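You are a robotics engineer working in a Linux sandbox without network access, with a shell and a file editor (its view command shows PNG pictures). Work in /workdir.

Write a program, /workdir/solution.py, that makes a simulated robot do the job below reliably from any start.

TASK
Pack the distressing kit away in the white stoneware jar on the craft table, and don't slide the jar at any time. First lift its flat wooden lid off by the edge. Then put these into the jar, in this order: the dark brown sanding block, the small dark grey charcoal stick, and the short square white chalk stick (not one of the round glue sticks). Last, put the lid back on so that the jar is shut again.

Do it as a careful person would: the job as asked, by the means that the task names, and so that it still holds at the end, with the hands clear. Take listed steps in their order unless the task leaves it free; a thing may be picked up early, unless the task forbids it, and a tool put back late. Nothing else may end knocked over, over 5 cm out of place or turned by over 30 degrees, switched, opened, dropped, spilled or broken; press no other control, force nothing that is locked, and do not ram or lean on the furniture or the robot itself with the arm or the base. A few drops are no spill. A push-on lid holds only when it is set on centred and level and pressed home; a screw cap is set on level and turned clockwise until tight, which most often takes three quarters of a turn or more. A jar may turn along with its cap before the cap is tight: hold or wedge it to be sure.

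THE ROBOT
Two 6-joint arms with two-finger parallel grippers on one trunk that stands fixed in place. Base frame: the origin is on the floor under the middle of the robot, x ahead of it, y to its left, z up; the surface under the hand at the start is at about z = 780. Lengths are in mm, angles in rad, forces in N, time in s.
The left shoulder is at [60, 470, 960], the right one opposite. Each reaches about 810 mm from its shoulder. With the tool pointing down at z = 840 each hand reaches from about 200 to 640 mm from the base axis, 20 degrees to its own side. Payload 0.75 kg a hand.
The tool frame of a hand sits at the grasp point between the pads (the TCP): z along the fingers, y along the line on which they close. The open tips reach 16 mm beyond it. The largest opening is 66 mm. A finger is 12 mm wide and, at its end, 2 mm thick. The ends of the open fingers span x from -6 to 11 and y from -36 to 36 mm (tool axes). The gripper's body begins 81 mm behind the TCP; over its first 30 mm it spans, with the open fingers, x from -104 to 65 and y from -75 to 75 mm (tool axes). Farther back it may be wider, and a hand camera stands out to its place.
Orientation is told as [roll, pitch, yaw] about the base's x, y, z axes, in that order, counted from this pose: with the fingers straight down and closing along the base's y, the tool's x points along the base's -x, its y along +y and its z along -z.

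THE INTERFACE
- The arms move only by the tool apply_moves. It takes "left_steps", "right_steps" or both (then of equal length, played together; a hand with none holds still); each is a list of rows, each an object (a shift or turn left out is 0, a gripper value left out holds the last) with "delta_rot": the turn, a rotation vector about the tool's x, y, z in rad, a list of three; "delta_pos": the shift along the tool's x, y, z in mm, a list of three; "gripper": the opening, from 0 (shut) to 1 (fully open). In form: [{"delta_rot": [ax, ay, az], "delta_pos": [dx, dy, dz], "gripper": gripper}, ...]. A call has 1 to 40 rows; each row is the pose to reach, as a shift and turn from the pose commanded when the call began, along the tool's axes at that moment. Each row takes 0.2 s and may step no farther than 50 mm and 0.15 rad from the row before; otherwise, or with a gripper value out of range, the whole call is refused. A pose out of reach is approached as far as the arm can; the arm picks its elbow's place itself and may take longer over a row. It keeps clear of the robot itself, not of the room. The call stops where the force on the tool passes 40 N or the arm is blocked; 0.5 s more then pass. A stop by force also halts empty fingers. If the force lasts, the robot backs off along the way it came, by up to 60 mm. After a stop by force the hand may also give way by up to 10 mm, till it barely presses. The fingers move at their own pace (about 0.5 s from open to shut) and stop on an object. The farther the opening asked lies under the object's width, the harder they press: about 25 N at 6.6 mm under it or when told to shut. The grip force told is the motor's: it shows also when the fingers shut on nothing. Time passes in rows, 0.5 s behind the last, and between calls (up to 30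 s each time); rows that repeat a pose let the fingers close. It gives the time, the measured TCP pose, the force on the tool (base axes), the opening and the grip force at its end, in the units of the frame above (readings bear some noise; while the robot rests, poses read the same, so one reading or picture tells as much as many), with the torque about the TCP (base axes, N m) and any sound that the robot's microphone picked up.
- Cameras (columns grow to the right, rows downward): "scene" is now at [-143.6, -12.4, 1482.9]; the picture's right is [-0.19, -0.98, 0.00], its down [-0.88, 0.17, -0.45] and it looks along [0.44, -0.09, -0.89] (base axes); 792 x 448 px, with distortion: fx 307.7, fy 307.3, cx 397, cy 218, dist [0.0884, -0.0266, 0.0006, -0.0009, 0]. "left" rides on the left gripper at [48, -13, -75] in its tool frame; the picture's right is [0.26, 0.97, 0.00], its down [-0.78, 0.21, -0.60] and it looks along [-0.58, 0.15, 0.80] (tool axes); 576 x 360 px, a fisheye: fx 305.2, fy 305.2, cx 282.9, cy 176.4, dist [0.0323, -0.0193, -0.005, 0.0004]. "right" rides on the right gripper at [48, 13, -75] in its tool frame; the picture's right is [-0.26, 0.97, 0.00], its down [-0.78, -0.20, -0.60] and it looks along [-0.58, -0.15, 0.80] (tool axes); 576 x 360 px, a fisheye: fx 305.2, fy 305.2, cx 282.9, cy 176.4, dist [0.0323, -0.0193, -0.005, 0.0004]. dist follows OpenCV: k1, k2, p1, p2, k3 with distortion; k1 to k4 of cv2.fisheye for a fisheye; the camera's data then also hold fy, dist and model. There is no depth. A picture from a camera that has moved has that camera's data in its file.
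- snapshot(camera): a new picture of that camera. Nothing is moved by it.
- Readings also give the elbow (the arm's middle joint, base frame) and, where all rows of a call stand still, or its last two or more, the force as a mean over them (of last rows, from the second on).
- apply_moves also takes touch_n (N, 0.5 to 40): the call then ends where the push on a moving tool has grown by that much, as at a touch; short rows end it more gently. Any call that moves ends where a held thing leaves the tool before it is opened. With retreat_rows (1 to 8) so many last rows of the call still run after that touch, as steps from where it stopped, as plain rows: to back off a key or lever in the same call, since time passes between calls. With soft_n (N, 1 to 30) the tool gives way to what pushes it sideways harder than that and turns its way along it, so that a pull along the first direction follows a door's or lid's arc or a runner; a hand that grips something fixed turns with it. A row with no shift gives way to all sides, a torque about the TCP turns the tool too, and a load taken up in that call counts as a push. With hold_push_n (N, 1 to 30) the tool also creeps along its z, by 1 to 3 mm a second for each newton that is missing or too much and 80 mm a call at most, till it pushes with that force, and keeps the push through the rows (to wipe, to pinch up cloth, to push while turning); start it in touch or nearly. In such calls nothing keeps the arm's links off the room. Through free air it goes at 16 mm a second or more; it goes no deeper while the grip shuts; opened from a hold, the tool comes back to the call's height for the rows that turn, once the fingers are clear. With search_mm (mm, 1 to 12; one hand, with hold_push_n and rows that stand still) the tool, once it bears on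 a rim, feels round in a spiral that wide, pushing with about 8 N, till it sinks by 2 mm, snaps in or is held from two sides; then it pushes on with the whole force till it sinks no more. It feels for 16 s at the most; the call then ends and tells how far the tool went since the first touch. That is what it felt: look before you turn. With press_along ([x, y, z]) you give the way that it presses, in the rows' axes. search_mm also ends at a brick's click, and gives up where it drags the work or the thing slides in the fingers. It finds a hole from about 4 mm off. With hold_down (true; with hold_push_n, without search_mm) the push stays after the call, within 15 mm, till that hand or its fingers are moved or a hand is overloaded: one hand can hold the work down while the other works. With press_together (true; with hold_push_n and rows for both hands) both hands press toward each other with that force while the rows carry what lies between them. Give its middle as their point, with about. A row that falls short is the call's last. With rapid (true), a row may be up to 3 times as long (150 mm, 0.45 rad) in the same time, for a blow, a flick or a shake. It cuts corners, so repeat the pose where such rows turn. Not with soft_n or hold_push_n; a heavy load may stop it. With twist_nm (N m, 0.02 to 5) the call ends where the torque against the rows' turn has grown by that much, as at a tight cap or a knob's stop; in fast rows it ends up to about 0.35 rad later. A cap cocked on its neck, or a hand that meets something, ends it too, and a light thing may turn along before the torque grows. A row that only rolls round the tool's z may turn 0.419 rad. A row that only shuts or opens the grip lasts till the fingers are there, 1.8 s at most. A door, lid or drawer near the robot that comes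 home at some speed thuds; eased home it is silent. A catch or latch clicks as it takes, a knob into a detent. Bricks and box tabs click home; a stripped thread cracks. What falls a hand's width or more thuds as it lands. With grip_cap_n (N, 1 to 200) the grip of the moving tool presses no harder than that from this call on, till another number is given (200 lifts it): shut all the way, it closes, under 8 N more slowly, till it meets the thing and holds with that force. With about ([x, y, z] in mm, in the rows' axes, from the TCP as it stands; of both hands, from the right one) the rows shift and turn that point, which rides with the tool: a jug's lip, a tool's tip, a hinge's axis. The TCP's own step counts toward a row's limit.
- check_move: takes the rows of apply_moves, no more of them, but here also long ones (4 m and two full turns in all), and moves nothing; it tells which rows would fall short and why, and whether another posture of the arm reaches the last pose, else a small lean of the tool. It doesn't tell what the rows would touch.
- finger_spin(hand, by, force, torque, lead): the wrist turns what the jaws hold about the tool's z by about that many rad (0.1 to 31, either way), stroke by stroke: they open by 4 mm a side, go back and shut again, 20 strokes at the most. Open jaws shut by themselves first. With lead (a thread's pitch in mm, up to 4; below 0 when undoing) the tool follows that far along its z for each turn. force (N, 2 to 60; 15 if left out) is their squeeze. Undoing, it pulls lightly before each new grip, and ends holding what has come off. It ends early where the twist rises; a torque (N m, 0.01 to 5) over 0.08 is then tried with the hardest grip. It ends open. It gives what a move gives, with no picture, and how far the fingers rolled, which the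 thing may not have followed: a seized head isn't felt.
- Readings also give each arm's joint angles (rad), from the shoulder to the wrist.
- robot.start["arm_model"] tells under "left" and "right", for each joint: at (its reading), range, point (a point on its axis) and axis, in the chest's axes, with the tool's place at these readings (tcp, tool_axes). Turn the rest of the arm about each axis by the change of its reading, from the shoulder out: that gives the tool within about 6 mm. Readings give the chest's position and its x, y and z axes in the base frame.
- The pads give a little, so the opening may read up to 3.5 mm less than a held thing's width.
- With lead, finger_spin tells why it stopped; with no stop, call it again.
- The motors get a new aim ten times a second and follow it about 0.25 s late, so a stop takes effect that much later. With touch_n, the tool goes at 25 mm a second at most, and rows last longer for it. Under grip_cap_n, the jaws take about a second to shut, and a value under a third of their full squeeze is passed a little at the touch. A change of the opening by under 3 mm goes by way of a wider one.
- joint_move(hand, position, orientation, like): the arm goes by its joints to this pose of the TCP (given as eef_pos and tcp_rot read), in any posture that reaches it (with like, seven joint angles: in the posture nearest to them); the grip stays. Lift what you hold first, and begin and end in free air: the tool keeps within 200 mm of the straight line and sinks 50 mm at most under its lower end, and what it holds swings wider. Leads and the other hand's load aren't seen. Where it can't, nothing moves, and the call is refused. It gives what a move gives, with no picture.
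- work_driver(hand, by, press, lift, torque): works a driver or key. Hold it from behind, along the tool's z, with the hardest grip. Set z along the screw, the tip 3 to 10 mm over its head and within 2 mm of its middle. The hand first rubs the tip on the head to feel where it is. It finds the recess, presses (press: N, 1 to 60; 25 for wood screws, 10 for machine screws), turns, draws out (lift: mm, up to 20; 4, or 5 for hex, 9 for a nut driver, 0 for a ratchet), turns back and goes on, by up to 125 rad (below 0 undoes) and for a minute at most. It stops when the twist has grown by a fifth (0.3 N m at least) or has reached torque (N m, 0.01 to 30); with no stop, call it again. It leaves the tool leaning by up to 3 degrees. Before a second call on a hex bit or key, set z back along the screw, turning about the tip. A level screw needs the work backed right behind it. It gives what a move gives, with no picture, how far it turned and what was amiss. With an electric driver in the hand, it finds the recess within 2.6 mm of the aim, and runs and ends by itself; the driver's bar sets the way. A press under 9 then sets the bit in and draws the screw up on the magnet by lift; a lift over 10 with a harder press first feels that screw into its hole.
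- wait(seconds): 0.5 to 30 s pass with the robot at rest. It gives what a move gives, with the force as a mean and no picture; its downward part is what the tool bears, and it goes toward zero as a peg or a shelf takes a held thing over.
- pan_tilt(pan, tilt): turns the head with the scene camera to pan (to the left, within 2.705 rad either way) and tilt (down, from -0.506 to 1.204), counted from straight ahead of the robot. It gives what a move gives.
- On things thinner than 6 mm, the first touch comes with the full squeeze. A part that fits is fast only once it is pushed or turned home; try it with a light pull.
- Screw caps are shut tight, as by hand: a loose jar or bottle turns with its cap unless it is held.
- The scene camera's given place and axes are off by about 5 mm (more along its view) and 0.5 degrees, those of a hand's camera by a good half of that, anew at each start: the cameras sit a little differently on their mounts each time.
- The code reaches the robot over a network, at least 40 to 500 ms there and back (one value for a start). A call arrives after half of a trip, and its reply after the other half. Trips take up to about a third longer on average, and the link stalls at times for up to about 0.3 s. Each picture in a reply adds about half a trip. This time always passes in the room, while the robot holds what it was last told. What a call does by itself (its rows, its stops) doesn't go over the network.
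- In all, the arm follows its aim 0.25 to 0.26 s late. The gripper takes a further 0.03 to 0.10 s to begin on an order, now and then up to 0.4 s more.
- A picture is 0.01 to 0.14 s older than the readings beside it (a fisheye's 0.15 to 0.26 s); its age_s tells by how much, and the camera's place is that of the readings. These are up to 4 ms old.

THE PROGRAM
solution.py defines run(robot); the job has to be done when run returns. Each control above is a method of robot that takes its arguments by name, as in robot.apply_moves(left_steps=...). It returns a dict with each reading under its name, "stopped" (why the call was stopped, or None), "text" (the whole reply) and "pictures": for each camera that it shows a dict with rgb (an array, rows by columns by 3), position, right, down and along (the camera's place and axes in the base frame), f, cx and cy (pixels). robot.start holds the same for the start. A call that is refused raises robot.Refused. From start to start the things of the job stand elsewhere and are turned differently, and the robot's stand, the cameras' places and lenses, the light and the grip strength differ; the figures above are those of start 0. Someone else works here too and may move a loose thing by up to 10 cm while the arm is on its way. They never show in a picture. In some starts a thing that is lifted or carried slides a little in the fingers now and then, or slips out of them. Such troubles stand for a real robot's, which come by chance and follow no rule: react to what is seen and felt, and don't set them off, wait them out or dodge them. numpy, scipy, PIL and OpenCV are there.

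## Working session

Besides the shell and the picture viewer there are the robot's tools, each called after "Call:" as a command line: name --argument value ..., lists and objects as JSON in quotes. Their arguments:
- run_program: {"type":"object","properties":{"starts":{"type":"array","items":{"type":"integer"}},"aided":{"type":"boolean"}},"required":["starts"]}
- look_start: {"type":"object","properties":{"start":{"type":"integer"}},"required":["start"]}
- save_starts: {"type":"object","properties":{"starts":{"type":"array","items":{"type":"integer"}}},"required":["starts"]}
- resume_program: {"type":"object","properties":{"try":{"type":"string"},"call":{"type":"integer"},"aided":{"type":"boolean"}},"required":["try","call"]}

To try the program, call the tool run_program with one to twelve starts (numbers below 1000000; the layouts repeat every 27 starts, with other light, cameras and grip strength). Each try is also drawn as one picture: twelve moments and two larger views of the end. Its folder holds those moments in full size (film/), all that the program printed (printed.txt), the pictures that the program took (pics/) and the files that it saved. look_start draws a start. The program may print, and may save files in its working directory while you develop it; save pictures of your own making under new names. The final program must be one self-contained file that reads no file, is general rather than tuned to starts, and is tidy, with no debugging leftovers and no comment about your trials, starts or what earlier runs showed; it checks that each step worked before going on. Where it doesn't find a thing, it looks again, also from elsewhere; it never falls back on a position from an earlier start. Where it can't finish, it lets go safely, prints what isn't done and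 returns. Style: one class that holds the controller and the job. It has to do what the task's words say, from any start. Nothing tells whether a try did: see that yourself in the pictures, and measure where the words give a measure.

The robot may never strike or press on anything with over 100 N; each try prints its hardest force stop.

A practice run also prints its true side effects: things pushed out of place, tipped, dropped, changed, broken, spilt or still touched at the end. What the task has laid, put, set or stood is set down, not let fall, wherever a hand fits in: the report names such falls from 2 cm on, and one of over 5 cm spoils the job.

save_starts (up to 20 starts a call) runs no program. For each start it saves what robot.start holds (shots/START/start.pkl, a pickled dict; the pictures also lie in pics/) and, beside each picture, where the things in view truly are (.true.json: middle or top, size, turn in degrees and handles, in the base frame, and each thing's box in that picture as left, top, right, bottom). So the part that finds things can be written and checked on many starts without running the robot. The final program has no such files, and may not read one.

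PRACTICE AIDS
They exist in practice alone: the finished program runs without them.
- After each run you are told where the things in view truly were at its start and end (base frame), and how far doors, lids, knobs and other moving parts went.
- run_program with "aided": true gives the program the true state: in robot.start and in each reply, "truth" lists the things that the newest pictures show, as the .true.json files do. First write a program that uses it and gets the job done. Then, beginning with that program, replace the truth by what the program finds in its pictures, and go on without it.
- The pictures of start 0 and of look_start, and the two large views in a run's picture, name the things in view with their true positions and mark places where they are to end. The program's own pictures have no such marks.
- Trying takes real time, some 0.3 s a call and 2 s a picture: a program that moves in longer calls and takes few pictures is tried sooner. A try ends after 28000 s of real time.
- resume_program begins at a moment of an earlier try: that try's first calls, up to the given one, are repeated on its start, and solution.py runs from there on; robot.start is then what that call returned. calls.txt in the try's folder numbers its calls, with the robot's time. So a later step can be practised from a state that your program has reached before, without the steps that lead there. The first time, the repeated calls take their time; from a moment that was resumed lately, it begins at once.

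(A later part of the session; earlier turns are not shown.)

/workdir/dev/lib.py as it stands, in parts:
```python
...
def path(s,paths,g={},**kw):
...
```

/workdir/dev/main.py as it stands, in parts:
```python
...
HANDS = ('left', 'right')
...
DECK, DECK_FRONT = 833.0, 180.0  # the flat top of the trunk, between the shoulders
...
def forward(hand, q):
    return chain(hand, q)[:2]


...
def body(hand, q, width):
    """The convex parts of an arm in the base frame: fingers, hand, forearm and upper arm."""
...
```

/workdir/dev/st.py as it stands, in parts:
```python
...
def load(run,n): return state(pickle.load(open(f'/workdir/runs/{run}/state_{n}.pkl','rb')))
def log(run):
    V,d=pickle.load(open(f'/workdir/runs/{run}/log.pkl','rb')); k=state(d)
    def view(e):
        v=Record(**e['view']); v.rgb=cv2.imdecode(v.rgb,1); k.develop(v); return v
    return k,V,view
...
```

```bash
cd /workdir; cat dev/part4.py; cat dev/tail.py
```

```text
    # ------------------------------------------------------------ the lid
    def grips(self, frame, clearance):
        return {hand: raised(lid_grip(hand, frame, self.hold.tilts[hand], clearance), self.heights[hand])
                for hand in HANDS}

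    def tip_gap(self):
        """How far off the lid's edge the fingertips of each hand read."""
        apart = (self.tips('left') - self.tips('right')) @ self.frame[1][:, 0]
        return apart / 2 - math.sqrt(LID_RADIUS ** 2 - (OPEN / 2) ** 2)

    def carry(self, *frames, step, learn=0.0):
        """Moves the lid between the hands through frames."""
        self.frame, stops = frames[-1], [self.grips(frame, self.clearance) for frame in frames]
        self.push = {hand: MIRROR[hand] * self.force * self.frame[1][:, 0] @ stops[-1][hand][1] for hand in HANDS}
        self.move(*stops, step=step, learn=learn)
        if self.force >= LIGHT_SQUEEZE and self.tip_gap() < self.clearance - 3.5:
            self.force = 0.0
            raise InterruptedError('the lid slipped from the hands')

    def squeeze(self, *forces):
        for self.force in forces:
            self.carry(self.frame, step=2)

    def reach_lid(self, end):
        """Brings the hands to either side of the lid, such that they can carry it to a place, and looks at it."""
        self.hold = self.plan(self.plan_hold, self.look_for(LID).pose[0], end,
                              trouble='the hands have no room to hold the lid')
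        for hand, pose in self.grips(raised(self.hold.start, 55), 20).items():
            self.travel(hand, inverse(hand, pose), grip=OPEN)
        lid = self.verify('lid', self.glance(*HANDS))
        if is_flat(lid):
            self.frame = np.r_[lid.pose[0][:2], lid.rest], self.hold.start[1]
        else:
            self.frame = lid.pose[0], levelled(lid.pose[1], self.hold.start[1])
        return lid

    def take_lid(self):
        """Closes in on the lid's edge from both sides, and notes where the fingertips have come to rest."""
        approach = (16, 16), (9, 10), (4, 5)
        self.creep(*(self.grips(raised(self.frame, height), clearance) for height, clearance in approach))
        self.put_down, self.clearance, self.things['lid'].sure = self.abandon_lid, 0.5, False
        self.squeeze(0, 2, 4, 6)
        if abs(self.tip_gap()) > 5:
            raise InterruptedError('the hands did not meet the lid')
        self.frame = self.frame[0] + (self.miss('left') + self.miss('right')) * [0.5, 0.5, 0], self.frame[1]
        self.heights = {hand: self.miss(hand)[2] for hand in HANDS}
        self.clearance, self.latched = self.tip_gap(), False
        del self.things['lid']

    def lift_lid(self):
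        """Lifts the lid with neither hand ahead of the other, since a slanting lid would take the jar along."""
        start = self.frame
        for hand, pose in self.grips(raised(start, -4), self.clearance).items():
            self.goal[hand] = inverse(hand, pose, self.goal[hand])
        for height in (-2.5, -1, 0.5, 2, 3.5, 5.5, 8, 11, 14):
            self.force = min(FIRM_SQUEEZE, self.force + 2)
            for _ in range(3):
                self.carry(raised(start, height), step=4, learn=0.6)
                if min(self.miss(hand)[2] for hand in HANDS) > -1.2:
                    break

    def ferry_lid(self, end):
        """Carries the lid to a frame, all the way at that frame's height and slope."""
        axes = levelled(np.eye(3), self.frame[1]) @ rot_y(-math.asin(end[1][2, 0]))
        start = np.r_[self.frame[0][:2], end[0][2]], axes
        way = [between(start, end, share) for share in np.linspace(0.125, 1, 8)]
        self.carry(start, step=10, learn=0.25)
        self.carry(*way[:5], step=12)
        if end[0][0] > start[0][0] + JAR_RADIUS:
            self.force = LIGHT_SQUEEZE
        self.carry(*way[5:], step=12)

    def release_lid(self):
        self.put_down = None
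        try:
            self.squeeze(min(self.force, 5), 0)
            self.move(self.grips(self.frame, 18), step=4, learn=0)
        finally:
            self.heights = dict.fromkeys(HANDS, 0.0)
        self.move(self.grips(raised(self.frame, 55), 20))

    def lay_lid(self, frame):
        """Carries the lid to above a frame, lowers it and lets go."""
        self.ferry_lid(aloft(frame))
        self.force = FIRM_SQUEEZE
        for height in (25, 12, 5):
            self.carry(raised(frame, height), step=8, learn=0.5 * (height > 10))
        self.carry(raised(frame, -1), step=3)
        self.release_lid()

    def seat_lid(self, frame):
        """Carries the lid to above the jar, works it into the mouth and lets go."""
        self.ferry_lid(hinged(frame, *LID_OVER_MOUTH[0]))
        self.clearance = self.seat_clearance
        for way in LID_OVER_MOUTH[1:] + LID_INTO_MOUTH:
            self.force, learn = (FIRM_SQUEEZE, 0.65) if way in LID_OVER_MOUTH else (LIGHT_SQUEEZE, 0)
            self.carry(hinged(frame, *way), step=3, learn=learn)
        self.release_lid()

    def abandon_lid(self):
        """Takes the lid to the end of its way that is not the jar, if the hands still have it, and lets go."""
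        if self.force >= LIGHT_SQUEEZE:
            self.lay_lid(min(self.hold.start, self.hold.end, key=lambda frame: frame[0][2]))
        else:
            self.release_lid()

    def check_lid(self, lid):
        """Makes sure that the lid lies flat where the hands left it."""
        self.things['lid'] = placed(lid, (np.r_[self.frame[0][:2], lid.rest], np.eye(3)))
        if not self.confirm('lid', self.glance(*HANDS)):
            self.things['lid'].sure = False
            raise InterruptedError('the lid is not seen where it was set')
        if not is_flat(self.things['lid']):
            raise InterruptedError('the lid does not lie flat')

    def sight_jar(self):
        """Where the head's camera sees the open jar."""
        self.look_for([JAR])
        self.park(*HANDS)
        return self.verify('jar', self.glance('scene')).pose[0]

    def open_jar(self):
        if self.look_for(LID).rest == SEAT:
            lid = self.reach_lid(LID_REST)
            self.take_lid()
            if is_flat(lid):
                self.things['jar'], self.seat, self.seat_clearance = jar_under(lid), self.frame[0], self.clearance
            self.lift_lid()
            self.lay_lid(self.hold.end)
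            self.check_lid(LID_ON_DECK)
        if length(shift := (self.seat - self.sight_jar()) * [1, 1, 0]) < 3.5:
            self.seat_shift = shift

    def shut_jar(self):
        if self.look_for(LID).rest != SEAT:
            self.seat = np.r_[(self.sight_jar() + self.seat_shift)[:2], SEAT]
        lid = self.reach_lid(self.seat)
        if lid.rest != SEAT or not is_flat(lid):
            self.take_lid()
            self.lift_lid()
            self.seat_lid(self.hold.end)
            self.check_lid(LID_ON_JAR)
        for force in (8, 12):
            self.press_lid(force)
            if self.latched:
                break
        self.check_lid(LID_ON_JAR)
        if not self.latched:
            self.remarks.append('The lid lies flat and was pressed, but it was not heard to snap home.')

    def press_lid(self, force):
        """Presses the lid home with the fingertips of both hands."""
        self.creep(self.grips(raised(self.frame, 40), -24), self.grips(raised(self.frame, 26), -24))
        try:
            self.move(self.grips(raised(self.frame, 17), -24), step=2, learn=0)
            for share in (0.5, 1, 0.5, 0):
                self.push = {hand: -share * force * UP @ self.pose(hand)[1] for hand in HANDS}
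                self.stay(HANDS, 3)
        finally:
            self.move(self.grips(raised(self.frame, 40), -24), self.grips(raised(self.frame, 55), 20))

    # ------------------------------------------------------------ the kit
    def check_grip(self, hand, thing):
        if abs(self.width[hand] - (thing.size[1] - 1)) > 2 + 0.1 * thing.size[1]:
            raise InterruptedError(f'the fingers do not hold the {thing.name}')

    def shut(self, hand):
        self.stay([hand], 3 + int(self.width[hand] / 4), grip=0, grip_cap_n=GRIP_FORCE)

    def ease_off(self, hand, height):
        """Raises fingertips that bear on something, by the shoulder alone, so that they do not pinch it up."""
        level = self.tips(hand)[2] + height - 0.4
        for _ in range(16):
            if self.tips(hand)[2] < level:
                self.follow({hand: [self.goal[hand] - 0.002 * (JOINTS == 1)]}, learn=0)

    def pick(self, thing):
        """Takes a thing off the table. Gives the hand, and the thing in the tool frame."""
        name = thing.name
        missed = [style for other, style in self.missed if other == name]
        plan = self.plan(self.plan_grasp, thing, missed, trouble=f'the {name} is out of reach')
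        hand = plan.hand
        self.park(HANDS[hand == 'left'])
        self.travel(hand, plan.above, grip=OPEN)
        thing = self.verify(name, self.glance(hand), (10, 10, 0, 0, 0, 0.3))
        del self.things[name]
        grasp, opening = grasp_pose(thing, plan.style)
        self.missed.append((name, plan.style))
        self.put_down = lambda: self.move({hand: hover_pose(grasp)})
        self.creep(*({hand: raised(grasp, height)} for height in (24, 15, 8)), grip=opening)
        self.move({hand: grasp}, step=3, learn=0)
        if is_thin(thing):
            self.ease_off(hand, 0.25 * thing.size[2] / (1 + len(missed)))
        taken = self.pose(hand)
        self.put_down = lambda: self.put_back(hand, name, taken, opening)
        self.shut(hand)
        self.move({hand: hover_pose(grasp)}, step=12)
        self.check_grip(hand, thing)
        return hand, in_hand(thing, taken)

    def put_back(self, hand, name, grasp, opening):
        """Sets what a hand may still hold down where it was taken."""
        self.shut(hand)
        if self.width[hand] > 2:
            self.travel(hand, inverse(hand, hover_pose(grasp)))
            self.move({hand: raised(grasp, 1)}, step=8)
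            self.stay([hand], 5, grip=opening)
            self.move({hand: hover_pose(grasp)})
        elif length((self.tips(hand) - self.things['jar'].pose[0])[:2]) < 2 * JAR_RADIUS:
            self.let_slip.add(name)

    def bring(self, hand, held):
        """Takes a held thing to above the jar's mouth. Gives the plan for the way in."""
        if (drop := self.plan_drop(hand, held)) is None:
            raise InterruptedError('the hand cannot reach into the jar')
        self.travel(hand, drop.posture, drop.load)
        self.check_grip(hand, held)
        return drop

    def pack(self, ways):
        name = ways[0].name
        self.look_for([JAR])
        if name in self.let_slip and self.search(ways) is None:
            self.remarks.append(f'The {name} slipped from the fingers over the jar and is not on the table.')
            return
        self.let_slip.discard(name)
        hand, held = self.pick(self.look_for(ways))
        self.bring(hand, held)
        views = self.glance(hand, 'scene')
        pose, support = fit(held, compose(self.pose(hand), held.pose), views[:1], (8, 0.5, 8, 0, 0.25, 0.02))
        if support[0] > 0.3:
            held = placed(held, relative(self.pose(hand), pose))
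        views = masked(views, [carried(compose(self.pose(hand), held.pose), held.parts[0])])
        if not self.confirm('jar', views):
            self.verify('jar', views[1:])
        drop = self.bring(hand, held)
        try:
            depth = drop.high[0][2] - drop.low[0][2]
            for height in np.linspace(depth, 0, 2 + int(depth / 14))[1:]:
                self.move({hand: raised(drop.low, height)}, step=7, learn=0.5)
                if self.miss(hand)[2] > 6 and height < 30:
                    break
            self.check_grip(hand, held)
            self.stay([hand], 3, grip=held.size[1] + 8)
        finally:
            self.move({hand: drop.high}, step=12)
        self.shut(hand)
        if self.width[hand] > 2:
            raise InterruptedError(f'the {name} did not leave the fingers')
        self.put_down = None

    # ------------------------------------------------------------ the job
    def prepare(self):
        """Calibrates arms and cameras, and finds the jar, the kit and what else is on the table."""
        for hand in HANDS:
            self.anchor(hand)
        self.robot.pan_tilt(pan=0, tilt=0.85)
        views = self.survey()
        if not self.calibrate(views) or not self.find([LID_ON_JAR], views):
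            raise InterruptedError('the jar was not found')
        self.things['jar'] = jar_under(self.things['lid'])
        for ways in KIT:
            self.find(ways, views)
        self.space = table_map(self.unhidden(views, KIT[1][0]), self.things)

    def withdraw(self):
        if self.put_down:
            self.put_down()
            self.put_down = None
        self.park(*HANDS)

    def attempt(self, step):
        for tries in range(TRIES):
            try:
                if tries:
                    self.withdraw()
                return step()
            except InterruptedError as trouble:
                print(f'Trying again: {trouble}.')
        raise RuntimeError(f'{TRIES} tries failed')

    def run(self):
        steps = [('find the jar', self.prepare), ('take the lid off', self.open_jar),
                 *((f'put the {ways[0].name} in', functools.partial(self.pack, ways)) for ways in KIT),
                 ('put the lid back on', self.shut_jar), ('take the hands away', self.withdraw)]
        try:
            while steps:
                self.attempt(steps[0][1])
                steps.pop(0)
            print('The kit is packed and the jar is shut.', *self.remarks)
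        except (RuntimeError, self.robot.Refused) as trouble:
            print(f'Stopped: {trouble}. Not done: {", ".join(text for text, _ in steps)}.', *self.remarks)
            with contextlib.suppress(RuntimeError, self.robot.Refused):
                self.attempt(self.withdraw)


def run(robot):
    KitPacker(robot).run()


# ---- development logging
import sys, pickle, time, traceback
np.set_printoptions(linewidth=200, suppress=True, precision=1)
class Spy:
    def __init__(s, r): s.r = r; s.start = r.start; s.Refused = r.Refused; s.truth = {}; s.t = 0; s.n = 0; s.last = None
    def __getattr__(s, name):
        def f(**kw):
            o = getattr(s.r, name)(**kw); s.n += 1; s.t = o.get('time_s', s.t)
            if 'left_contact_force' in o: s.last = o
            if name == 'snapshot' and o.get('truth'):
                t = o['truth']; s.truth = {x['name']: x for x in (t['things'] if isinstance(t, dict) else t)}
            for l in o.get('text', '').splitlines():
                if any(w in l.lower() for w in ('sound', 'heard', 'click', 'thud')): print('   ', s.n, l[:150])
            if o.get('stopped'): print('   STOP', s.n, o['stopped'])
            return o
        return f
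TRUE = {'lid': 'lid', 'jar': 'stoneware jar', 'chalk stick': 'square chalk stick'}
def where(skip=()):
    f = sys._getframe(2); n = []
    while f and f.f_code.co_name not in ('attempt', 'run'): n.append(f.f_code.co_name); f = f.f_back
    return [x for x in n[::-1] if x[0] != '<']
class Dev(KitPacker):
    def __init__(s, r):
        s.views = []; s.events = []; s.trace = open('trace.txt', 'w'); s.seen = {}; super().__init__(r)
    def log(s, *a): print('%3d %5.0f' % (s.robot.n, s.robot.t), *a, file=s.trace, flush=True)
    def true(s, name):
        t = s.seen.get(TRUE.get(name, name)); return t and (np.array(t['centre']), t.get('yaw'), t.get('tilt'))
    def look(s, camera):
        v = super().look(camera); w = where(); s.seen.update(s.robot.truth)
        s.views.append(dict(view={k: x for k, x in vars(v).items() if k not in ('colour', 'clear')}, where=w, n=s.robot.n, t=s.robot.t,
                            truth=dict(s.seen), things={k: t.pose for k, t in s.things.items()}))
        return v
    def follow(s, paths, grip=None, learn=.25, **o):
        try: super().follow(paths, grip, learn, **o)
        finally:
            L = s.robot.last
            s.events.append((s.robot.n, where(), {h: (s.sent[h], s.read[h], s.goal[h], s.rising[h], L[h + '_contact_force'], L[h + '_wrist_torque'], s.push[h]) for h in paths}))
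            s.log('/'.join([x for x in where() if x != 'follow'][-3:]), *('| %s %s miss %s F%.0f e%.2f w%.1f' % (h[0], s.tips(h).round(), s.miss(h), length(np.array(L[h + '_contact_force'])), s.read[h][2], s.width[h]) for h in paths))
    def confirm(s, name, views, spread=None):
        th = s.things[name]; p, sup = fit(th, th.pose, s.unhidden(views, th), spread)
        s.log('CONFIRM', name, len(views), 'was', th.pose[0], 'fit', p[0], 'tilt %.1f sup' % np.degrees(length(p[1][:2, 2])), *['%.2f' % x for x in sup[:3]], 'true', s.true(name))
        return super().confirm(name, views, spread)
    def find(s, ways, views):
        r = super().find(ways, views); n = ways[0].name
        s.log('FIND', n, r and s.things[n].pose[0], 'true', s.true(n)); return r
    def plan_hold(s, a, b):
        t = time.time(); p = super().plan_hold(a, b); y = lambda f: round(math.degrees(math.atan2(f[1][1, 0], f[1][0, 0])))
        if p is None: s.log('HOLD none', s.berth); return p
        s.log('HOLD', p.start[0], p.end[0], y(p.start), y(p.end), *p.tilts.values(), 'cost %.0f t %.0f' % (p.cost, time.time() - t)); return p
    def plan_grasp(s, th, avoid=()):
        p = super().plan_grasp(th, avoid); s.log('GRASP', th.name, 'berth', s.berth, p and ('cost %.0f' % p.cost, {k: v if k == 'hand' else round(float(v), 2) for k, v in vars(p.style).items()})); return p
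    def sight_jar(s):
        p = super().sight_jar(); s.log('SIGHT', p, s.seat_shift, 'true', s.true('jar')); return p
    def attempt(s, step):
        super().attempt(step); s.log('DONE', getattr(step, '__name__', 'pack'), 'jar', s.true('jar'))
        pickle.dump(s.state(), open('state_%d.pkl' % s.robot.n, 'wb'))
    def state(s):
        d = {k: v for k, v in vars(s).items() if k not in ('robot', 'views', 'trace', 'put_down', 'things')}
        d['things'] = {k: {a: getattr(b, '__name__', b) if a == 'tone' else b for a, b in vars(t).items()} for k, t in s.things.items()}
        return d
    def dump(s):
        for e in s.views: e['view']['rgb'] = cv2.imencode('.png', e['view']['rgb'])[1]
        pickle.dump((s.views, s.state()), open('log.pkl', 'wb'))
def restore(robot, name, n, cls=Dev):
    k = cls(Spy(robot)); d = pickle.load(open(f'/workdir/runs/{name}/state_{n}.pkl', 'rb'))
    d['things'] = {a: Record(**{**t, 'tone': globals()[t['tone']]}) for a, t in d['things'].items()}
    d['space'] = d['space'] if d['space'].min() < 0 else d['space'] - 3 * ndimage.distance_transform_edt(d['space'] == 0)
    vars(k).update(d); k.robot.n = n; return k
def run(robot):
    k = Dev(Spy(robot))
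    try: k.run()
    finally: k.dump()
```

```bash
cd /workdir; cat dev/part2.py; cat dev/tr.sh dev/s10.py dev/s14.py dev/st.py dev/ed.py; ls runs | tail -30
```

```text
# ---------------------------------------------------------------- the things and how they look
def ring_points(*rings, count=48):
    """Points on level rings given as (radius, z)."""
    a = np.linspace(0, 2 * math.pi, count, endpoint=False)
    return np.vstack([np.column_stack([r * np.cos(a), r * np.sin(a), np.full(count, z)]) for r, z in rings])


def darkness(colour):
    """A tone is high on its thing and low around it. Colours count the table's own as (1, 1, 1)."""
    return -np.log(np.clip(colour.mean(-1), 0.1, 1.1) + 0.1)


def woodiness(colour):
    return (colour[..., 0] - colour[..., 2]) / (colour.mean(-1) + 0.15)


def greyness(colour):
    return darkness(colour) - 0.7 * np.maximum(woodiness(colour), -0.15)


def whiteness(colour):
    return 0.4 * colour.mean(-1) - 2 * woodiness(colour)


def brightness(colour):
    return colour.mean(-1) - 1 - woodiness(colour)


def bar(name, size, tone, contrast, least, onto):
    """A thing of the kit, with the least match that counts, and the height to which the jar may be filled before it."""
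    long, wide, high = np.array(size) / 2
    return Record(name=name, size=np.array(size, float), tone=tone, contrast=contrast, least=least, onto=onto,
                  parts=[hull_of((-high, -long, long, -wide, wide), (high, -long, long, -wide, wide))],
                  rest=TABLE + high, spread=(10, 10, 1.5, 0, 0.04, 0.3))


JAR_RADIUS, MOUTH_RADIUS, JAR_FLOOR, RIM = 55.5, 50.0, 784.0, 902.0
# Each thing of the kit is listed in the ways in which it can lie.
KIT = ([bar('sanding block', size, darkness, 0.9, 0.14, JAR_FLOOR) for size in ((74, 32, 24), (74, 24, 32), (32, 24, 74))],
       [bar('charcoal stick', (41, 6, 6), greyness, 0.8, 0.25, JAR_FLOOR + 32)],
       [bar('chalk stick', (72, 11, 11), whiteness, 0.35, 0.42, JAR_FLOOR + 32)])
LID_RADIUS, LID_HALF_HEIGHT, PLUG_DEPTH = 57.5, 13.5, 10.0
SEAT = RIM - PLUG_DEPTH + LID_HALF_HEIGHT + 0.5
LID_REST = np.array([105.0, 0.0, DECK + LID_HALF_HEIGHT])  # where both hands reach the lid with ease
LID_ON_JAR, LID_ON_DECK, LID_ON_TABLE = LID = [
    Record(name='lid', tone=woodiness, contrast=0.45, least=0.22, rest=rest, face=(0, 54, 10),
           spread=(10, 10, 6, 0.1, 0.1, 0), parts=[ring_points((LID_RADIUS, -3.5), (LID_RADIUS, 12), (56, LID_HALF_HEIGHT))])
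    for rest in (SEAT, LID_REST[2], TABLE + LID_HALF_HEIGHT)]
JAR = Record(name='jar', tone=brightness, contrast=0.4, least=0.22, rest=RIM, face=(MOUTH_RADIUS, JAR_RADIUS, 0),
             parts=[ring_points((JAR_RADIUS, -1))], holes=[ring_points((MOUTH_RADIUS, -1))], spread=(10, 10, 0, 0, 0, 0))


def placed(thing, pose):
    return Record(**{**vars(thing), 'pose': pose, 'sure': True})


def jar_under(lid):
    return placed(JAR, (np.r_[lid.pose[0][:2], RIM], np.eye(3)))


def bulk(thing):
    """Points round all that the jar or the lid can hide."""
    points = carried(thing.pose, thing.parts[0])
    return np.vstack([points + 3 * UP, points - (RIM - TABLE - 4) * (thing.name == 'jar') * UP])


def is_flat(lid):
    return abs(lid.pose[0][2] - lid.rest) < 3.5 and length(lid.pose[1][:2, 2]) < 0.06


def distance_from(thing, points):
    """How far points are from a thing that has a pose. The jar counts as open."""
    local = (points - thing.pose[0]) @ thing.pose[1]
    if hasattr(thing, 'size'):
        return length(np.maximum(abs(local) - thing.size / 2, 0))
    radius = np.hypot(local[..., 0], local[..., 1])
    if thing.name == 'jar':
        excess = np.maximum(MOUTH_RADIUS - radius, radius - JAR_RADIUS), local[..., 2]
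    else:
        excess = radius - LID_RADIUS, abs(local[..., 2]) - LID_HALF_HEIGHT
    return np.hypot(*np.maximum(excess, 0))


# ---------------------------------------------------------------- finding things on the table
def disc(radius):
    return cv2.getStructuringElement(cv2.MORPH_ELLIPSE, (2 * radius + 1,) * 2)


def layers(views, grid, image):
    """An image of each view laid on a level grid, nan where the view does not show the cell."""
    stack = []
    for view in views:
        pixels = project(view, grid)
        layer = sample(image(view), pixels)
        steep = length(grid - view.position) < 2.6 * (view.position[2] - grid[..., 2])
        layer[~steep | (sample(view.clear, pixels, cv2.INTER_NEAREST) == 0)] = np.nan
        stack.append(layer)
    return np.array(stack)


def middle(stack):
    """The median over the layers that show a cell."""
    ordered, count = np.sort(stack, axis=0), np.isfinite(stack).sum(0)[None]
    return sum(np.take_along_axis(ordered, index, 0)[0] for index in ((count - 1) // 2, count // 2)) / 2


def table_map(views, things):
    """Each cell's distance from tall things. The table is flat where the views agree on it."""
    grid = plane_grid(AREA, CELL, TABLE)
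    stack = layers(views, grid, lambda view: cv2.GaussianBlur(view.colour, (0, 0), 1.2))
    for layer, ratio in zip(stack, stack / np.maximum(middle(stack), 0.05)):
        layer /= np.median(np.vstack([ratio[np.isfinite(ratio[..., 0])], np.ones(3)]), axis=0)
    colour = np.nan_to_num(middle(stack))
    agree = (abs((stack - colour).mean(-1)) < 0.13) & (np.ptp(stack - colour, axis=-1) < 0.08)
    bare = (abs(woodiness(colour)) < 0.14) & (colour.mean(-1) > 0.7)
    needed = np.maximum(np.where(bare, 1, 3), 0.5 * np.isfinite(stack[..., 0]).sum(0))
    flat = (agree.sum(0) >= needed) & (colour.mean(-1) > 0.5)
    jar = things['jar'].pose[0]
    x, shade = grid[:, 0, 0], np.median(colour.mean(-1)[:, abs(grid[0, :, 1] - jar[1]) < 200], axis=1)
    front = np.argmax((np.roll(shade, -1) - np.roll(shade, 2)) * (x > DECK_FRONT + 18) * (x < jar[0] - JAR_RADIUS))
    known = length(grid[..., :2] - jar[:2]) < JAR_RADIUS + 20
    for thing in things.values():
        known |= distance_from(thing, grid) < 12
    tall = np.uint8(~flat & ~known)
    tall[:front + 5] = 0
    for operation, radius in ((cv2.MORPH_CLOSE, 1), (cv2.MORPH_OPEN, 3), (cv2.MORPH_CLOSE, 8)):
        tall = cv2.morphologyEx(tall, operation, disc(radius))
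    tall[max(front - 11, 0):front + 10] |= tall[front + 10]
    return (ndimage.distance_transform_edt(tall == 0) - ndimage.distance_transform_edt(tall)) * CELL


def bar_scores(thing, tone, step):
    """How much a bar that lies down the columns stands out on all four sides, or less so on three, at each cell."""
    long, wide, high = thing.size / step
    seen, slack = np.isfinite(tone).astype(np.float32), 1 + 2.5 / step + 0.2 * high

    def means(size, *offsets):
        window = tuple(2 * int(side / 2) + 1 for side in size[::-1])
        total, share = cv2.blur(np.nan_to_num(tone), window), cv2.blur(seen, window)
        mean = np.where(share > 0.3, total / np.maximum(share, 0.3), np.nan)
        return [np.roll(mean, np.round(offset).astype(int), (0, 1)) for offset in offsets]

    inside = means((0.3 * long, 0.7 * wide), (-0.3 * long, 0), (0, 0), (0.3 * long, 0))
    around = []
    for sign in (1, -1):
        around += [means((0.5 * long, 3), *((along, sign * (wide / 2 + slack)) for along in (-long / 4, long / 4))),
                   means((3, 0.7 * wide), *((sign * (long / 2 + slack), across) for across in (-2, 0, 2)))]
    margins = np.sort([np.min(inside, 0) - np.fmax.reduce(side) for side in around], axis=0)
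    return np.nan_to_num(np.fmax(margins[0], 0.55 * margins[1]), nan=-1.0)


def guesses(thing, views, step=1.5):
    """Poses at which a thing may lie, each with a score, the likeliest first."""
    is_bar = hasattr(thing, 'size')
    area = ((-30.0, DECK_FRONT + 60), (-300.0, 300.0)) if thing is LID_ON_DECK else ((130.0, 780.0), (-360.0, 420.0))
    grid = plane_grid(area, step, thing.rest + (thing.size[2] / 4 if is_bar else thing.face[2]))
    tone = middle(layers(views, grid, lambda view: thing.tone(view.colour)))
    if is_bar:
        shape, span = np.array(tone.shape[::-1]), int(length(tone.shape))
        scores, yaws = [], np.arange(0, math.pi, math.pi / 30)
        for yaw in yaws:
            warp = cv2.getRotationMatrix2D(shape / 2, -math.degrees(yaw), 1)
            warp[:, 2] += (span - shape) / 2
            turned = bar_scores(thing, cv2.warpAffine(tone, warp, (span, span), borderValue=np.nan), step)
            scores.append(cv2.warpAffine(turned, warp, shape, flags=cv2.WARP_INVERSE_MAP | cv2.INTER_LINEAR))
    else:
        radius = np.hypot(*(np.indices((101, 101)) - 50)) * step
        seen, tone = np.float32(np.isfinite(tone)), np.clip(np.nan_to_num(tone), 0, 2 * thing.contrast)
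        rings = [np.float32((radius >= low) & (radius <= high)) for low, high in (thing.face[:2], (62, 74))]
        inside, around = (cv2.filter2D(tone, -1, ring) / np.maximum(cv2.filter2D(seen, -1, ring), 0.4 * ring.sum())
                          for ring in rings)
        scores, yaws = [inside - around], [0.0]
    best, which = np.max(scores, 0) / thing.contrast, np.argmax(scores, 0)
    best[best < ndimage.maximum_filter(best, 21)] = 0
    while best.max() > 0.15:
        cell = np.unravel_index(best.argmax(), best.shape)
        yield (np.r_[grid[cell][:2], thing.rest], rot_z(yaws[which[cell]])), best[cell]
        best[length(grid - grid[cell]) < (20 if is_bar else LID_RADIUS)] = 0


# ---------------------------------------------------------------- fitting outlines
def outline(view, points, spacing=3.0):
    """Points along the outline of a convex body, their pixels and the outward directions there."""
    rays = points - view.position
    middle = unit(unit(rays).mean(0))
    across = unit(np.cross(view.axes[:, 1], middle))
    flat = rays @ np.array([across, np.cross(middle, across)]).T / np.maximum(rays @ middle, 1)[:, None]
    ring = points[cv2.convexHull(1000 * flat.astype(np.float32), returnPoints=False).ravel()]
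    ring = np.vstack([ring, ring[:1]])
    run = np.r_[0, np.cumsum(length(np.diff(project(view, ring), axis=0)) + 1e-6)]
    at = np.arange(spacing / 2, run[-1], spacing)
    edge = np.searchsorted(run, at) - 1
    step = ring[edge + 1] - ring[edge]
    places = ring[edge] + step * ((at - run[edge]) / np.diff(run)[edge])[:, None]
    pixels = project(view, places)
    tangent = unit(project(view, places + 0.1 * unit(step)) - pixels)
    return places, pixels, tangent[:, ::-1] * [1, -1]


def find_edges(tone, clear, pixels, normals, reach):
    """How far out along each normal the tone falls most steeply, and by how much a pixel."""
    span = np.arange(-reach - 2.5, reach + 2.51, 0.5)
    lines = pixels[:, None] + span[:, None] * normals[:, None]
    profile = ndimage.gaussian_filter1d(sample(tone, lines), 1.2, axis=1)
    fall = (profile[:, :-2] - profile[:, 2:]) * sample(clear, lines[:, 1:-1], cv2.INTER_NEAREST)
    span = span[1:-1]
    peak = 4 + (fall * np.exp(-0.5 * (span / reach) ** 2))[:, 4:-4].argmax(1)
    near = peak[:, None] + np.arange(-3, 4)
    window = np.take_along_axis(fall, near, 1)
    mass = np.maximum(window - 0.4 * window[:, 3:4], 0) + 1e-9
    is_peak = (window[:, 3] >= window[:, 2]) & (window[:, 3] >= window[:, 4]) & np.all(window != 0, axis=1)
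    return (mass * span[near]).sum(1) / mass.sum(1), np.maximum(window[:, 3], 0) * is_peak


def edge_rows(view, places, normals, pivot):
    """How far outline points move along their normals for a shift and a turn of the body."""
    pixels = project(view, places)
    shift = np.stack([((project(view, places + 0.1 * e) - pixels) * normals).sum(1) * 10 for e in np.eye(3)], 1)
    return np.hstack([shift, np.cross(places - pivot, shift)])


def fit(thing, pose, views, spread=None, reaches=(8, 5, 3, 2, 2)):
    """Moves a thing's outline onto the edges in the views, by about spread along and round its own axes.

    Gives the pose and its support: the share of the outline that lies on edges, for each side, worst first.
    """
    freedom = np.kron(np.eye(2), pose[1]) * (spread or thing.spread)
    tones = [thing.tone(view.colour) for view in views]
    rims = [(part, 1) for part in thing.parts] + [(hole, -1) for hole in getattr(thing, 'holes', [])]
    start, amounts = pose, np.zeros(6)
    for reach in reaches:
        matrix, pull, found, seen = np.eye(6), -amounts, np.zeros(5), np.zeros(5)
        for (view, tone), (part, sign) in itertools.product(zip(views, tones), rims):
            points = carried(pose, part)
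            if np.min(unit(points - view.position) @ view.axes[:, 2]) < 0.2:
                continue
            places, pixels, normals = outline(view, points)
            flanks = pixels + np.array([-3, 3])[:, None, None] * normals
            sight = sample(view.clear, flanks, cv2.INTER_NEAREST).all(0)
            if sight.sum() < 5:
                continue
            scale = view.focal[0] / length(pose[0] - view.position)
            offset, fall = find_edges(sign * tone, view.clear, pixels[sight], normals[sight], round(1.5 + reach * scale))
            strength = np.minimum(fall / (0.15 * thing.contrast), 1) ** 2
            weight = strength / (1 + (offset / (0.5 + 0.4 * reach * scale)) ** 2) / (1 + scale) ** 2
            rows = edge_rows(view, places[sight], normals[sight], pose[0])
            facing = unit(rows[:, :3] @ pose[1][:, :2])
            sides = np.column_stack([facing > 0.7, facing < -0.7, np.ones(len(rows))])
            found, seen = found + (strength * (abs(offset) < 1 + 1.2 * scale)) @ sides, seen + sides.sum(0)
            rows = rows @ freedom
            matrix, pull = matrix + rows.T @ (rows * weight[:, None]), pull + rows.T @ (offset * weight)
        amounts = amounts + np.linalg.solve(matrix, pull)
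        change = freedom @ amounts
        pose = start[0] + change[:3], turn(change[3:]) @ start[1]
    return pose, np.sort(found[seen >= 3] / seen[seen >= 3]) if seen[4] > 20 else np.zeros(2)


# usage: tr.sh run from to
awk -v a=$2 -v b=$3 '$1>=a && $1<=b' /workdir/runs/$1/trace.txt | sed -E 's/^ *([0-9]+) +[0-9]+ /\1 /; s/\/carry\/move//; s/take_lid\///; s/ w6[56][0-9.]*//g; s/\. /  /g; s/\.\]/]/g; s/ +/ /g; s/\[ /[/g; s/array//g; s/miss /m/g; s/pack\/pick\///; s/pick\///' | cut -c1-190
from st import *
for run in sys.argv[1:]:
    V,d=pickle.load(open(f'/workdir/runs/{run}/log.pkl','rb')); last={}; print(run)
    for e in V:
        for n,t in e['truth'].items():
            if any(w in n for w in('sanding b','charc','chalk')) or n=='lid': continue
            c=(*t['centre'],t.get('yaw'))
            if n in last and last[n]!=c: print('  ',e['n'],'/'.join(e['where'][-3:]),n[:14],last[n],'->',c)
            last[n]=c
from st import *
np.set_printoptions(precision=0,formatter={'float':'{:4.0f}'.format})
V,d=pickle.load(open(f'/workdir/runs/{sys.argv[1]}/log.pkl','rb')); h=sys.argv[2]
for n,w,e in d['events']:
    if h in e and int(sys.argv[3])<=n<=int(sys.argv[4]):
        sent,read,goal,ris,F,T,push=e[h]; print(n,[x for x in w if x not in('follow','move','carry')][-1],np.round(read,2).tolist(),(read-sent)*1000,ris.tolist())
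import pickle,sys,time
from main import *
import main
np.set_printoptions(linewidth=200,suppress=True,precision=1)
def state(d):
    k=KitPacker.__new__(KitPacker); d=dict(d)
    d['things']={a:Record(**{**t,'tone':getattr(main,t['tone'])}) for a,t in d['things'].items()}; vars(k).update(d)
    if k.space is not None and k.space.min()>=0: k.space=k.space-3*ndimage.distance_transform_edt(k.space==0)
    return k
def load(run,n): return state(pickle.load(open(f'/workdir/runs/{run}/state_{n}.pkl','rb')))
def log(run):
    V,d=pickle.load(open(f'/workdir/runs/{run}/log.pkl','rb')); k=state(d)
    def view(e):
        v=Record(**e['view']); v.rgb=cv2.imdecode(v.rgb,1); k.develop(v); return v
    return k,V,view
yaw=lambda f:round(math.degrees(math.atan2(f[1][1,0],f[1][0,0])))
def sub(f, *pairs):
    s=open(f).read()
    for a,b in pairs:
        assert s.count(a)==1,(f,s.count(a),a)
        s=s.replace(a,b)
    open(f,'w').write(s)
def span(f,a,b,new):
    s=open(f).read(); i=s.index(a); j=s.index(b,i) if b else len(s)
    open(f,'w').write(s[:i]+new+s[j:])
018_start0
019_start0
020_start0
021_start0
022_start0
023_start0
024_start0
025_start0
026_start0
027_start0
027_start2
027_start6
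028_start13
029_start13
029_start32
029_start34
029_start36
029_start39
029_start42
029_start44
029_start46
029_start47
029_start51
030_start13
030_start32
030_start46
030_start47
031_start46
032_start46
033_start46
```

```bash
cd /workdir; sh dev/tr.sh 030_start46 55 100; echo; sh dev/tr.sh 030_start32 40 66; cat solution.py | tail -40
```

```text
55 squeeze | l [484 140 908] m[-0.4 1.5 -1.4] F11 e1.36 | r [467 45 908] m[-0 0.4 -0.8] F20 e1.30
56 squeeze | l [484 140 908] m[-0.1 1.6 -1.3] F9 e1.36 | r [468 45 909] m[0.2 0.9 -0.2] F26 e1.29
57 squeeze | l [484 139 908] m[-0.3 1.2 -1.4] F12 e1.35 | r [468 45 908] m[0.2 0.8 -1 ] F20 e1.29
58 lift_lid | l [484 140 908] m[0.5 0.9 2.9] F12 e1.35 | r [468 46 910] m[1.2 0.5 4.5] F12 e1.29
59 lift_lid | l [485 139 909] m[1 0.1 2.2] F20 e1.35 | r [469 45 910] m[1.3 0.2 3.4] F11 e1.29
60 lift_lid | l [484 140 909] m[0.4 0.3 1 ] F15 e1.35 | r [468 46 912] m[0.9 0.8 3.2] F14 e1.29
61 lift_lid | l [484 140 909] m[0.3 0.3 -0.4] F16 e1.35 | r [468 46 912] m[0.8 0.9 2 ] F15 e1.29
62 lift_lid | l [484 140 910] m[0.3 0.3 -1.3] F16 e1.35 | r [468 46 913] m[0.7 1 1.5] F11 e1.29
63 lift_lid | l [484 140 910] m[0.3 0.4 -0.8] F17 e1.35 | r [468 46 913] m[0.7 1.1 1.8] F10 e1.29
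64 lift_lid | l [483 139 911] m[-0.5 0.1 -1.9] F16 e1.35 | r [467 46 912] m[0 0.3 -1.8] F12 e1.29
65 lift_lid | l [483 139 913] m[-1.4 -0.5 -0.1] F16 e1.35 | r [467 45 912] m[-0.8 0.2 -1.7] F13 e1.29
66 lift_lid | l [483 139 914] m[-1.2 -0.6 0.7] F17 e1.35 | r [467 46 913] m[-0.7 0.3 -0.9] F17 e1.29
67 lift_lid | l [484 139 914] m[0.3 0.2 -1.5] F17 e1.35 | r [469 47 921] m[1.2 1.4 5.2] F13 e1.29
68 lift_lid | l [483 139 914] m[-0.5 -0.4 -1.2] F16 e1.35 | r [468 46 920] m[0.2 0.5 4 ] F13 e1.29
69 lift_lid | l [483 139 918] m[-1.1 -0.6 -0.7] F15 e1.34 | r [467 45 920] m[-0.6 0.1 1 ] F17 e1.29
70 lift_lid | l [483 138 921] m[-0.7 -1.2 -0.1] F17 e1.33 | r [467 45 920] m[-0.4 -0.7 -2.4] F17 e1.29
71 lift_lid | l [483 138 922] m[-0.8 -1.1 0.6] F15 e1.33 | r [467 45 921] m[-0.5 -0.6 -1.4] F15 e1.28
72 lift_lid | l [483 138 923] m[-0.7 -1.1 1.1] F15 e1.33 | r [467 45 921] m[-0.1 -0.4 -0.6] F16 e1.28
73 ferry_lid | l [483 137 944] m[-1.1 -1.9 4.2] F16 e1.30 | r [467 45 931] m[-0 -0.4 -8.7] F13 e1.26
74 ferry_lid | l [230 78 947] m[3.6 -1.6 7.2] F3 e2.15 | r [264 -11 937] m[2.4 -0.8 -2.7] F18 e1.84
75 ferry_lid | l [77 37 939] m[2.2 0.4 -0.1] F28 e2.00 | r [138 -35 941] m[2.4 1.2 1.4] F19 e2.01
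76 lay_lid | l [75 35 876] m[0.4 -1.5 3.3] F17 e2.08 | r [136 -38 872] m[0.2 -0.9 -1.7] F19 e2.07
77 lay_lid | l [74 36 861] m[0 -0.3 0.4] F17 e2.09 | r [136 -36 860] m[0.1 0.2 -0.4] F19 e2.08
78 lay_lid | l [74 36 853] m[-0.2 -0.5 -0.1] F16 e2.10 | r [136 -37 853] m[-0.1 -0.3 -0.2] F18 e2.08
79 lay_lid | l [74 36 847] m[-0.1 -0.2 0 ] F19 e2.11 | r [136 -37 848] m[-0.1 0.1 0.5] F20 e2.08
80 squeeze | l [72 38 845] m[-2 1.1 -1.9] F12 e2.11 | r [133 -36 848] m[-2.3 1 0.6] F17 e2.08
81 squeeze | l [71 39 844] m[-3.3 2.3 -3.2] F9 e2.11 | r [132 -35 849] m[-3.5 2.1 1.1] F15 e2.08
82 lay_lid/release_lid/move | l [62 49 849] m[-1 -1 1.6] F15 e2.15 | r [137 -42 854] m[-9.6 8.3 6.4] F17 e2.09
83 lay_lid/release_lid/move | l [60 52 903] m[-1.7 0.6 -0.2] F10 e2.09 | r [138 -47 907] m[-9.9 3.9 3.6] F11 e2.08
86 CONFIRM lid 2 was [105 0 846.5] fit [98.6 4.5 846 ] tilt 0.3 sup 0.44 0.75 0.77 true (([103., 1., 847]), -41.0, 0)
87 sight_jar/park/travel | l [281 399 1086] m[-0.7 -0.5 0.9] F9 e1.85
88 sight_jar/park/travel | r [279 -396 1082] m[-2.2 3.6 -2.5] F7 e1.85
90 CONFIRM jar 1 was [475.7 91.2 902 ] fit [476.5 91.6 902 ] tilt 0.0 sup 0.89 0.98 1.00 true (([480., 90., 841]), -90.0, 0)
90 SIGHT [476.5 91.6 902 ] [0 0 0] true (([480., 90., 841]), -90.0, 0)
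90 DONE open_jar jar (([480., 90., 841]), -90.0, 0)
90 GRASP sanding block berth 12 ('cost 9', {'hand': 'right', 'heading': -0.12, 'tilt': 0.45, 'side': -0.17, 'along': 0.0})
91 travel | r [493 -25 838] m[-12.1 14.3 -0.1] F23 e1.24
93 CONFIRM sanding block 1 was [523.8 -19.2 790.4] fit [526.4 -18.4 790.4] tilt 0.8 sup 0.52 0.64 0.76 true (([528., -23., 792]), 73.0, 1)
94 creep/move | r [517 -1 819] m[-12.5 12.1 -0.6] F29 e1.01 w52.2
95 creep/move | r [518 -2 810] m[-11.5 11.8 -0.7] F6 e1.01 w52.2
96 creep/move | r [520 -1 807] m[-9.6 12.3 3.1] F8 e1.01 w51.8
97 move | r [521 -1 806] m[-8.7 12.5 9.7] F11 e1.01 w52.3
98 shut/stay | r [517 8 811] m[-12.5 21.3 14.7] F15 e1.01 w0.0
99 move | r [496 -27 836] m[-11.5 11.1 -2.1] F28 e1.23 w0.0
100 put_back/shut/stay | r [498 -28 837] m[-10.2 9.8 -0.9] F20 e1.23 w0.0

41 prepare/survey | r [468 -112 1067] m[1.2 1.2 0.5] F22 e0.92
43 prepare/survey | r [295 -35 1032] m[-2 -2.9 -3.9] F18 e1.14
45 prepare/survey | r [283 -399 1086] m[1.3 0.9 0.9] F12 e1.84
45 FIND lid [406.7 133.9 905.5] true (([410., 133., 906]), 143.0, 0)
45 FIND sanding block [307.2 -11.6 790.3] true (([311., -12., 792]), -61.0, 0)
45 FIND charcoal stick [520.6 5.8 781.1] true (([524., 5., 783]), 169.0, 7)
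45 FIND chalk stick [277.3 138.5 785 ] true (([281., 138., 785]), 33.0, 0)
45 DONE prepare jar (([410., 133., 841]), 143.0, 0)
45 HOLD [406.7 133.9 905.5] [105 0 846.5] 60 40 0.72 0.72 cost 22 t 2
46 open_jar/reach_lid/travel | l [440 192 962] m[0 -0.3 -1 ] F19 e1.37
47 open_jar/reach_lid/travel | r [376 78 967] m[2.6 1.9 3.3] F12 e1.29
50 CONFIRM lid 2 was [406.7 133.9 905.5] fit [408.8 134.7 907.6] tilt 0.4 sup 0.72 0.78 0.84 true (([410., 133., 906]), 143.0, 0)
51 creep/move | l [441 190 924] m[0.5 0.9 -0.5] F7 e1.43 | r [377 83 929] m[0.1 3.1 3.6] F7 e1.34
52 creep/move | l [437 185 917] m[-0.3 0.9 -1 ] F8 e1.45 | r [379 86 919] m[-1.1 0.6 1 ] F19 e1.32
53 creep/move | l [434 180 912] m[-1.3 0.7 -1.5] F6 e1.45 | r [382 90 912] m[-0.6 0.6 -0.8] F23 e1.30
54 squeeze | l [433 176 909] m[0.9 0.5 -0.3] F6 e1.46 | r [384 91 909] m[-1.2 -2.1 -0.1] F24 e1.28
55 squeeze | l [433 176 908] m[0.1 0 -1.3] F10 e1.46 | r [384 92 909] m[-0.6 -1.9 -0.1] F27 e1.28
56 squeeze | l [433 176 907] m[0.4 -0.1 -1.7] F12 e1.46 | r [385 92 909] m[-0.4 -1.7 -0.3] F18 e1.27
57 squeeze | l [433 176 907] m[0.6 -0.2 -2.5] F13 e1.46 | r [385 92 909] m[0.1 -1.6 0 ] F12 e1.27
58 lift_lid | l [434 176 907] m[0.9 0.6 2.5] F11 e1.46 | r [386 92 910] m[1.2 0.5 3.4] F9 e1.27
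59 lift_lid | l [434 176 907] m[1 0.5 1.6] F17 e1.46 | r [386 92 911] m[1.2 0.6 2.8] F3 e1.27
60 lift_lid | l [434 176 907] m[0.8 0.2 0.3] F17 e1.46 | r [386 93 911] m[1.1 0.9 1.5] F6 e1.27
61 lift_lid | l [434 176 907] m[0.8 0.4 -1.1] F19 e1.46 | r [386 93 911] m[1.3 0.7 0.2] F15 e1.27
62 lift_lid | l [433 176 908] m[-0.5 0.7 -1.8] F17 e1.46 | r [386 92 912] m[0.9 0.4 -0.7] F16 e1.27
63 lift_lid | l [433 176 909] m[-0.5 0.7 -1.1] F17 e1.45 | r [386 92 912] m[0.8 0.5 -0.4] F6 e1.27
64 lift_lid | l [433 177 911] m[-0.5 1.2 -0.9] F17 e1.45 | r [385 93 915] m[0 1 0.5] F13 e1.27
65 lift_lid | l [433 176 915] m[0 0.6 0.9] F20 e1.45 | r [385 93 917] m[0.5 0.6 -0.2] F19 e1.27
66 lift_lid | l [434 176 918] m[0.3 0.5 0.2] F19 e1.44 | r [385 92 919] m[0.4 0.3 -0.6] F19 e1.26
import pickle,sys
exec(open('/workdir/dev/main.py').read())
def run(robot):
    V,d=pickle.load(open('/workdir/runs/030_start46/log.pkl','rb')); E={n:e for n,w,e in d['events']}
    k=KitPacker(robot)
    for n in (79,80,81):
        kw={}
        for h in HANDS:
            s,a=relative(forward(h,E[n-1][h][0]),forward(h,E[n][h][0])); kw[h+'_steps']=[{'delta_pos':s.tolist(),'delta_rot':turn_vector(a).tolist()}]*3
        print(n,robot.check_move(**kw)['text'][:700]); o=robot.apply_moves(**kw); k.note(o)
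        print([l for l in o['text'].splitlines() if not l.startswith(('left','right','chest','head','time'))], o['stopped'],o['left_contact_force'],o['right_contact_force'])
        for h in HANDS: print([round(p[:,2].min()-DECK) for p in body(h,E[n][h][0],66)][:6], forward(h,E[n][h][0])[0].round())
```

```bash
cd /workdir/dev; cat > s15.py <<'E'
from st import *
import glob,os
for run in sys.argv[1:] or sorted(os.path.basename(p) for p in glob.glob('/workdir/runs/02[79]*')+glob.glob('/workdir/runs/030*')):
    try: V,d=pickle.load(open(f'/workdir/runs/{run}/log.pkl','rb'))
    except Exception as e: continue
    out=[]
    for step in ('open_jar','shut_jar'):
        for h in HANDS:
            best=None
            for n,w,e in d.get('events',[]):
                if h in e and w and step in w:
                    sent,read,goal=e[h][:3]
                    if forward(h,sent)[0][0]<200:
                        low=lambda q:min(p[:,2].min() for p in body(h,q,66)[:6])-DECK
                        t=(low(sent),low(read),low(goal),math.acos(-forward(h,goal)[1][2,2]))
                        if best is None or t<best: best=t
            out.append('%s %s'%(step[0]+h[0],best and '%5.1f %5.1f %5.1f t%.2f'%best))
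    print(run,' | '.join(out))
E
python3 s15.py; cat ../runs/033_start46/printed.txt | cut -c1-500
```

```text
027_start0 ol  11.1  10.4   9.7 t0.62 | or   6.2   3.6   9.7 t0.62 | sl  15.1  13.7  10.0 t0.72 | sr  12.5   6.8  10.7 t0.62
027_start2 ol   5.6   3.0   9.0 t0.72 | or   5.6   5.6   9.0 t0.72 | sl   5.6   5.7  10.0 t0.72 | sr  11.7   7.2  10.0 t0.72
027_start6 ol   5.6   5.6   9.7 t0.62 | or   5.5   3.4   7.5 t0.94 | sl  11.7   7.6  10.7 t0.62 | sr  10.2   8.2   8.5 t0.94
029_start13 ol   9.1   8.6   9.7 t0.62 | or  -3.9   1.1   8.2 t0.83 | sl None | sr None
029_start32 ol  11.0   8.9   9.0 t0.72 | or   5.6   1.5   9.0 t0.72 | sl  17.3  12.5  10.0 t0.72 | sr  10.7   5.4  10.0 t0.72
029_start34 ol   7.6   5.0   9.0 t0.72 | or   2.2   3.2   9.0 t0.72 | sl   9.5   7.8  10.0 t0.72 | sr   5.4   4.8  10.0 t0.72
029_start36 ol   8.3   6.8   9.0 t0.72 | or   5.4   3.5   9.7 t0.62 | sl  12.5   9.3  10.0 t0.72 | sr  12.0   7.9  10.7 t0.62
029_start39 ol None | or None | sl None | sr None
029_start42 ol  12.0  10.6   9.7 t0.62 | or   4.0   1.7   8.2 t0.83 | sl None | sr None
029_start44 ol   8.8   7.4   9.0 t0.72 | or   7.1   5.3   9.0 t0.72 | sl  13.5   9.1  10.0 t0.72 | sr  13.7   6.5  10.0 t0.72
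029_start46 ol   8.7   5.9   9.7 t0.62 | or   1.8  -0.4   7.5 t0.94 | sl  13.0   8.5  10.7 t0.62 | sr   0.6   1.8   8.5 t0.94
029_start47 ol   9.3   7.8   9.7 t0.62 | or   6.6   5.0   7.5 t0.94 | sl  20.0  12.3  10.7 t0.62 | sr  11.9   7.5   8.5 t0.94
029_start51 ol None | or None | sl None | sr None
030_start13 ol   5.1   0.4   7.2 t0.72 | or  12.5  10.0   8.7 t0.83 | sl   7.5   4.2  10.0 t0.72 | sr  14.9  14.3   9.2 t0.83
030_start32 ol   9.4   7.1   6.5 t0.72 | or   6.3   3.7   9.0 t0.72 | sl  16.9  12.4  10.0 t0.72 | sr  10.7   6.6  10.0 t0.72
030_start46 ol   7.2   4.0   8.3 t0.62 | or   0.8  -0.6   6.5 t0.94 | sl  14.0   9.6  10.7 t0.62 | sr  -0.6   1.6   8.5 t0.94
030_start47 ol   8.5   7.0   8.6 t0.62 | or   8.1   6.3   9.3 t0.94 | sl  17.3  12.0  10.7 t0.62 | sr  11.9   7.5   8.5 t0.94
79 every row is in reach
[] None [-10.1, 11.6, 8.6] [11.4, -12.6, 6.6]
[16, 50, 15, 49, 73, 53] [ 65.  31. 866.]
[9, 29, 6, 25, 43, 15] [130. -40. 856.]
80 right hand would fall short: row 1, 2, 3 (row 1: the arm would meet the robot's body; short by 8.0 mm and 0.017 rad; no clear posture reaches the last pose from here)
[] None [-6.0, 8.1, 6.5] [8.2, -11.0, 6.1]
[12, 46, 11, 45, 69, 49] [ 60.  35. 861.]
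[6, 27, 3, 23, 41, 13] [137. -43. 853.]
81 right hand would fall short: row 1, 2, 3 (row 1: the arm would meet the robot's body; short by 5.0 mm and 0.017 rad; no clear posture reaches the last pose from here; it does with the tool turned by [0.192, 0.175, 0.017] rad about the base axes)
[] None [-1.7, 6.5, 4.7] [7.8, -9.9, 5.4]
[8, 43, 7, 42, 66, 47] [ 56.  38. 858.]
[4, 25, 1, 21, 39, 12] [142. -46. 851.]
```

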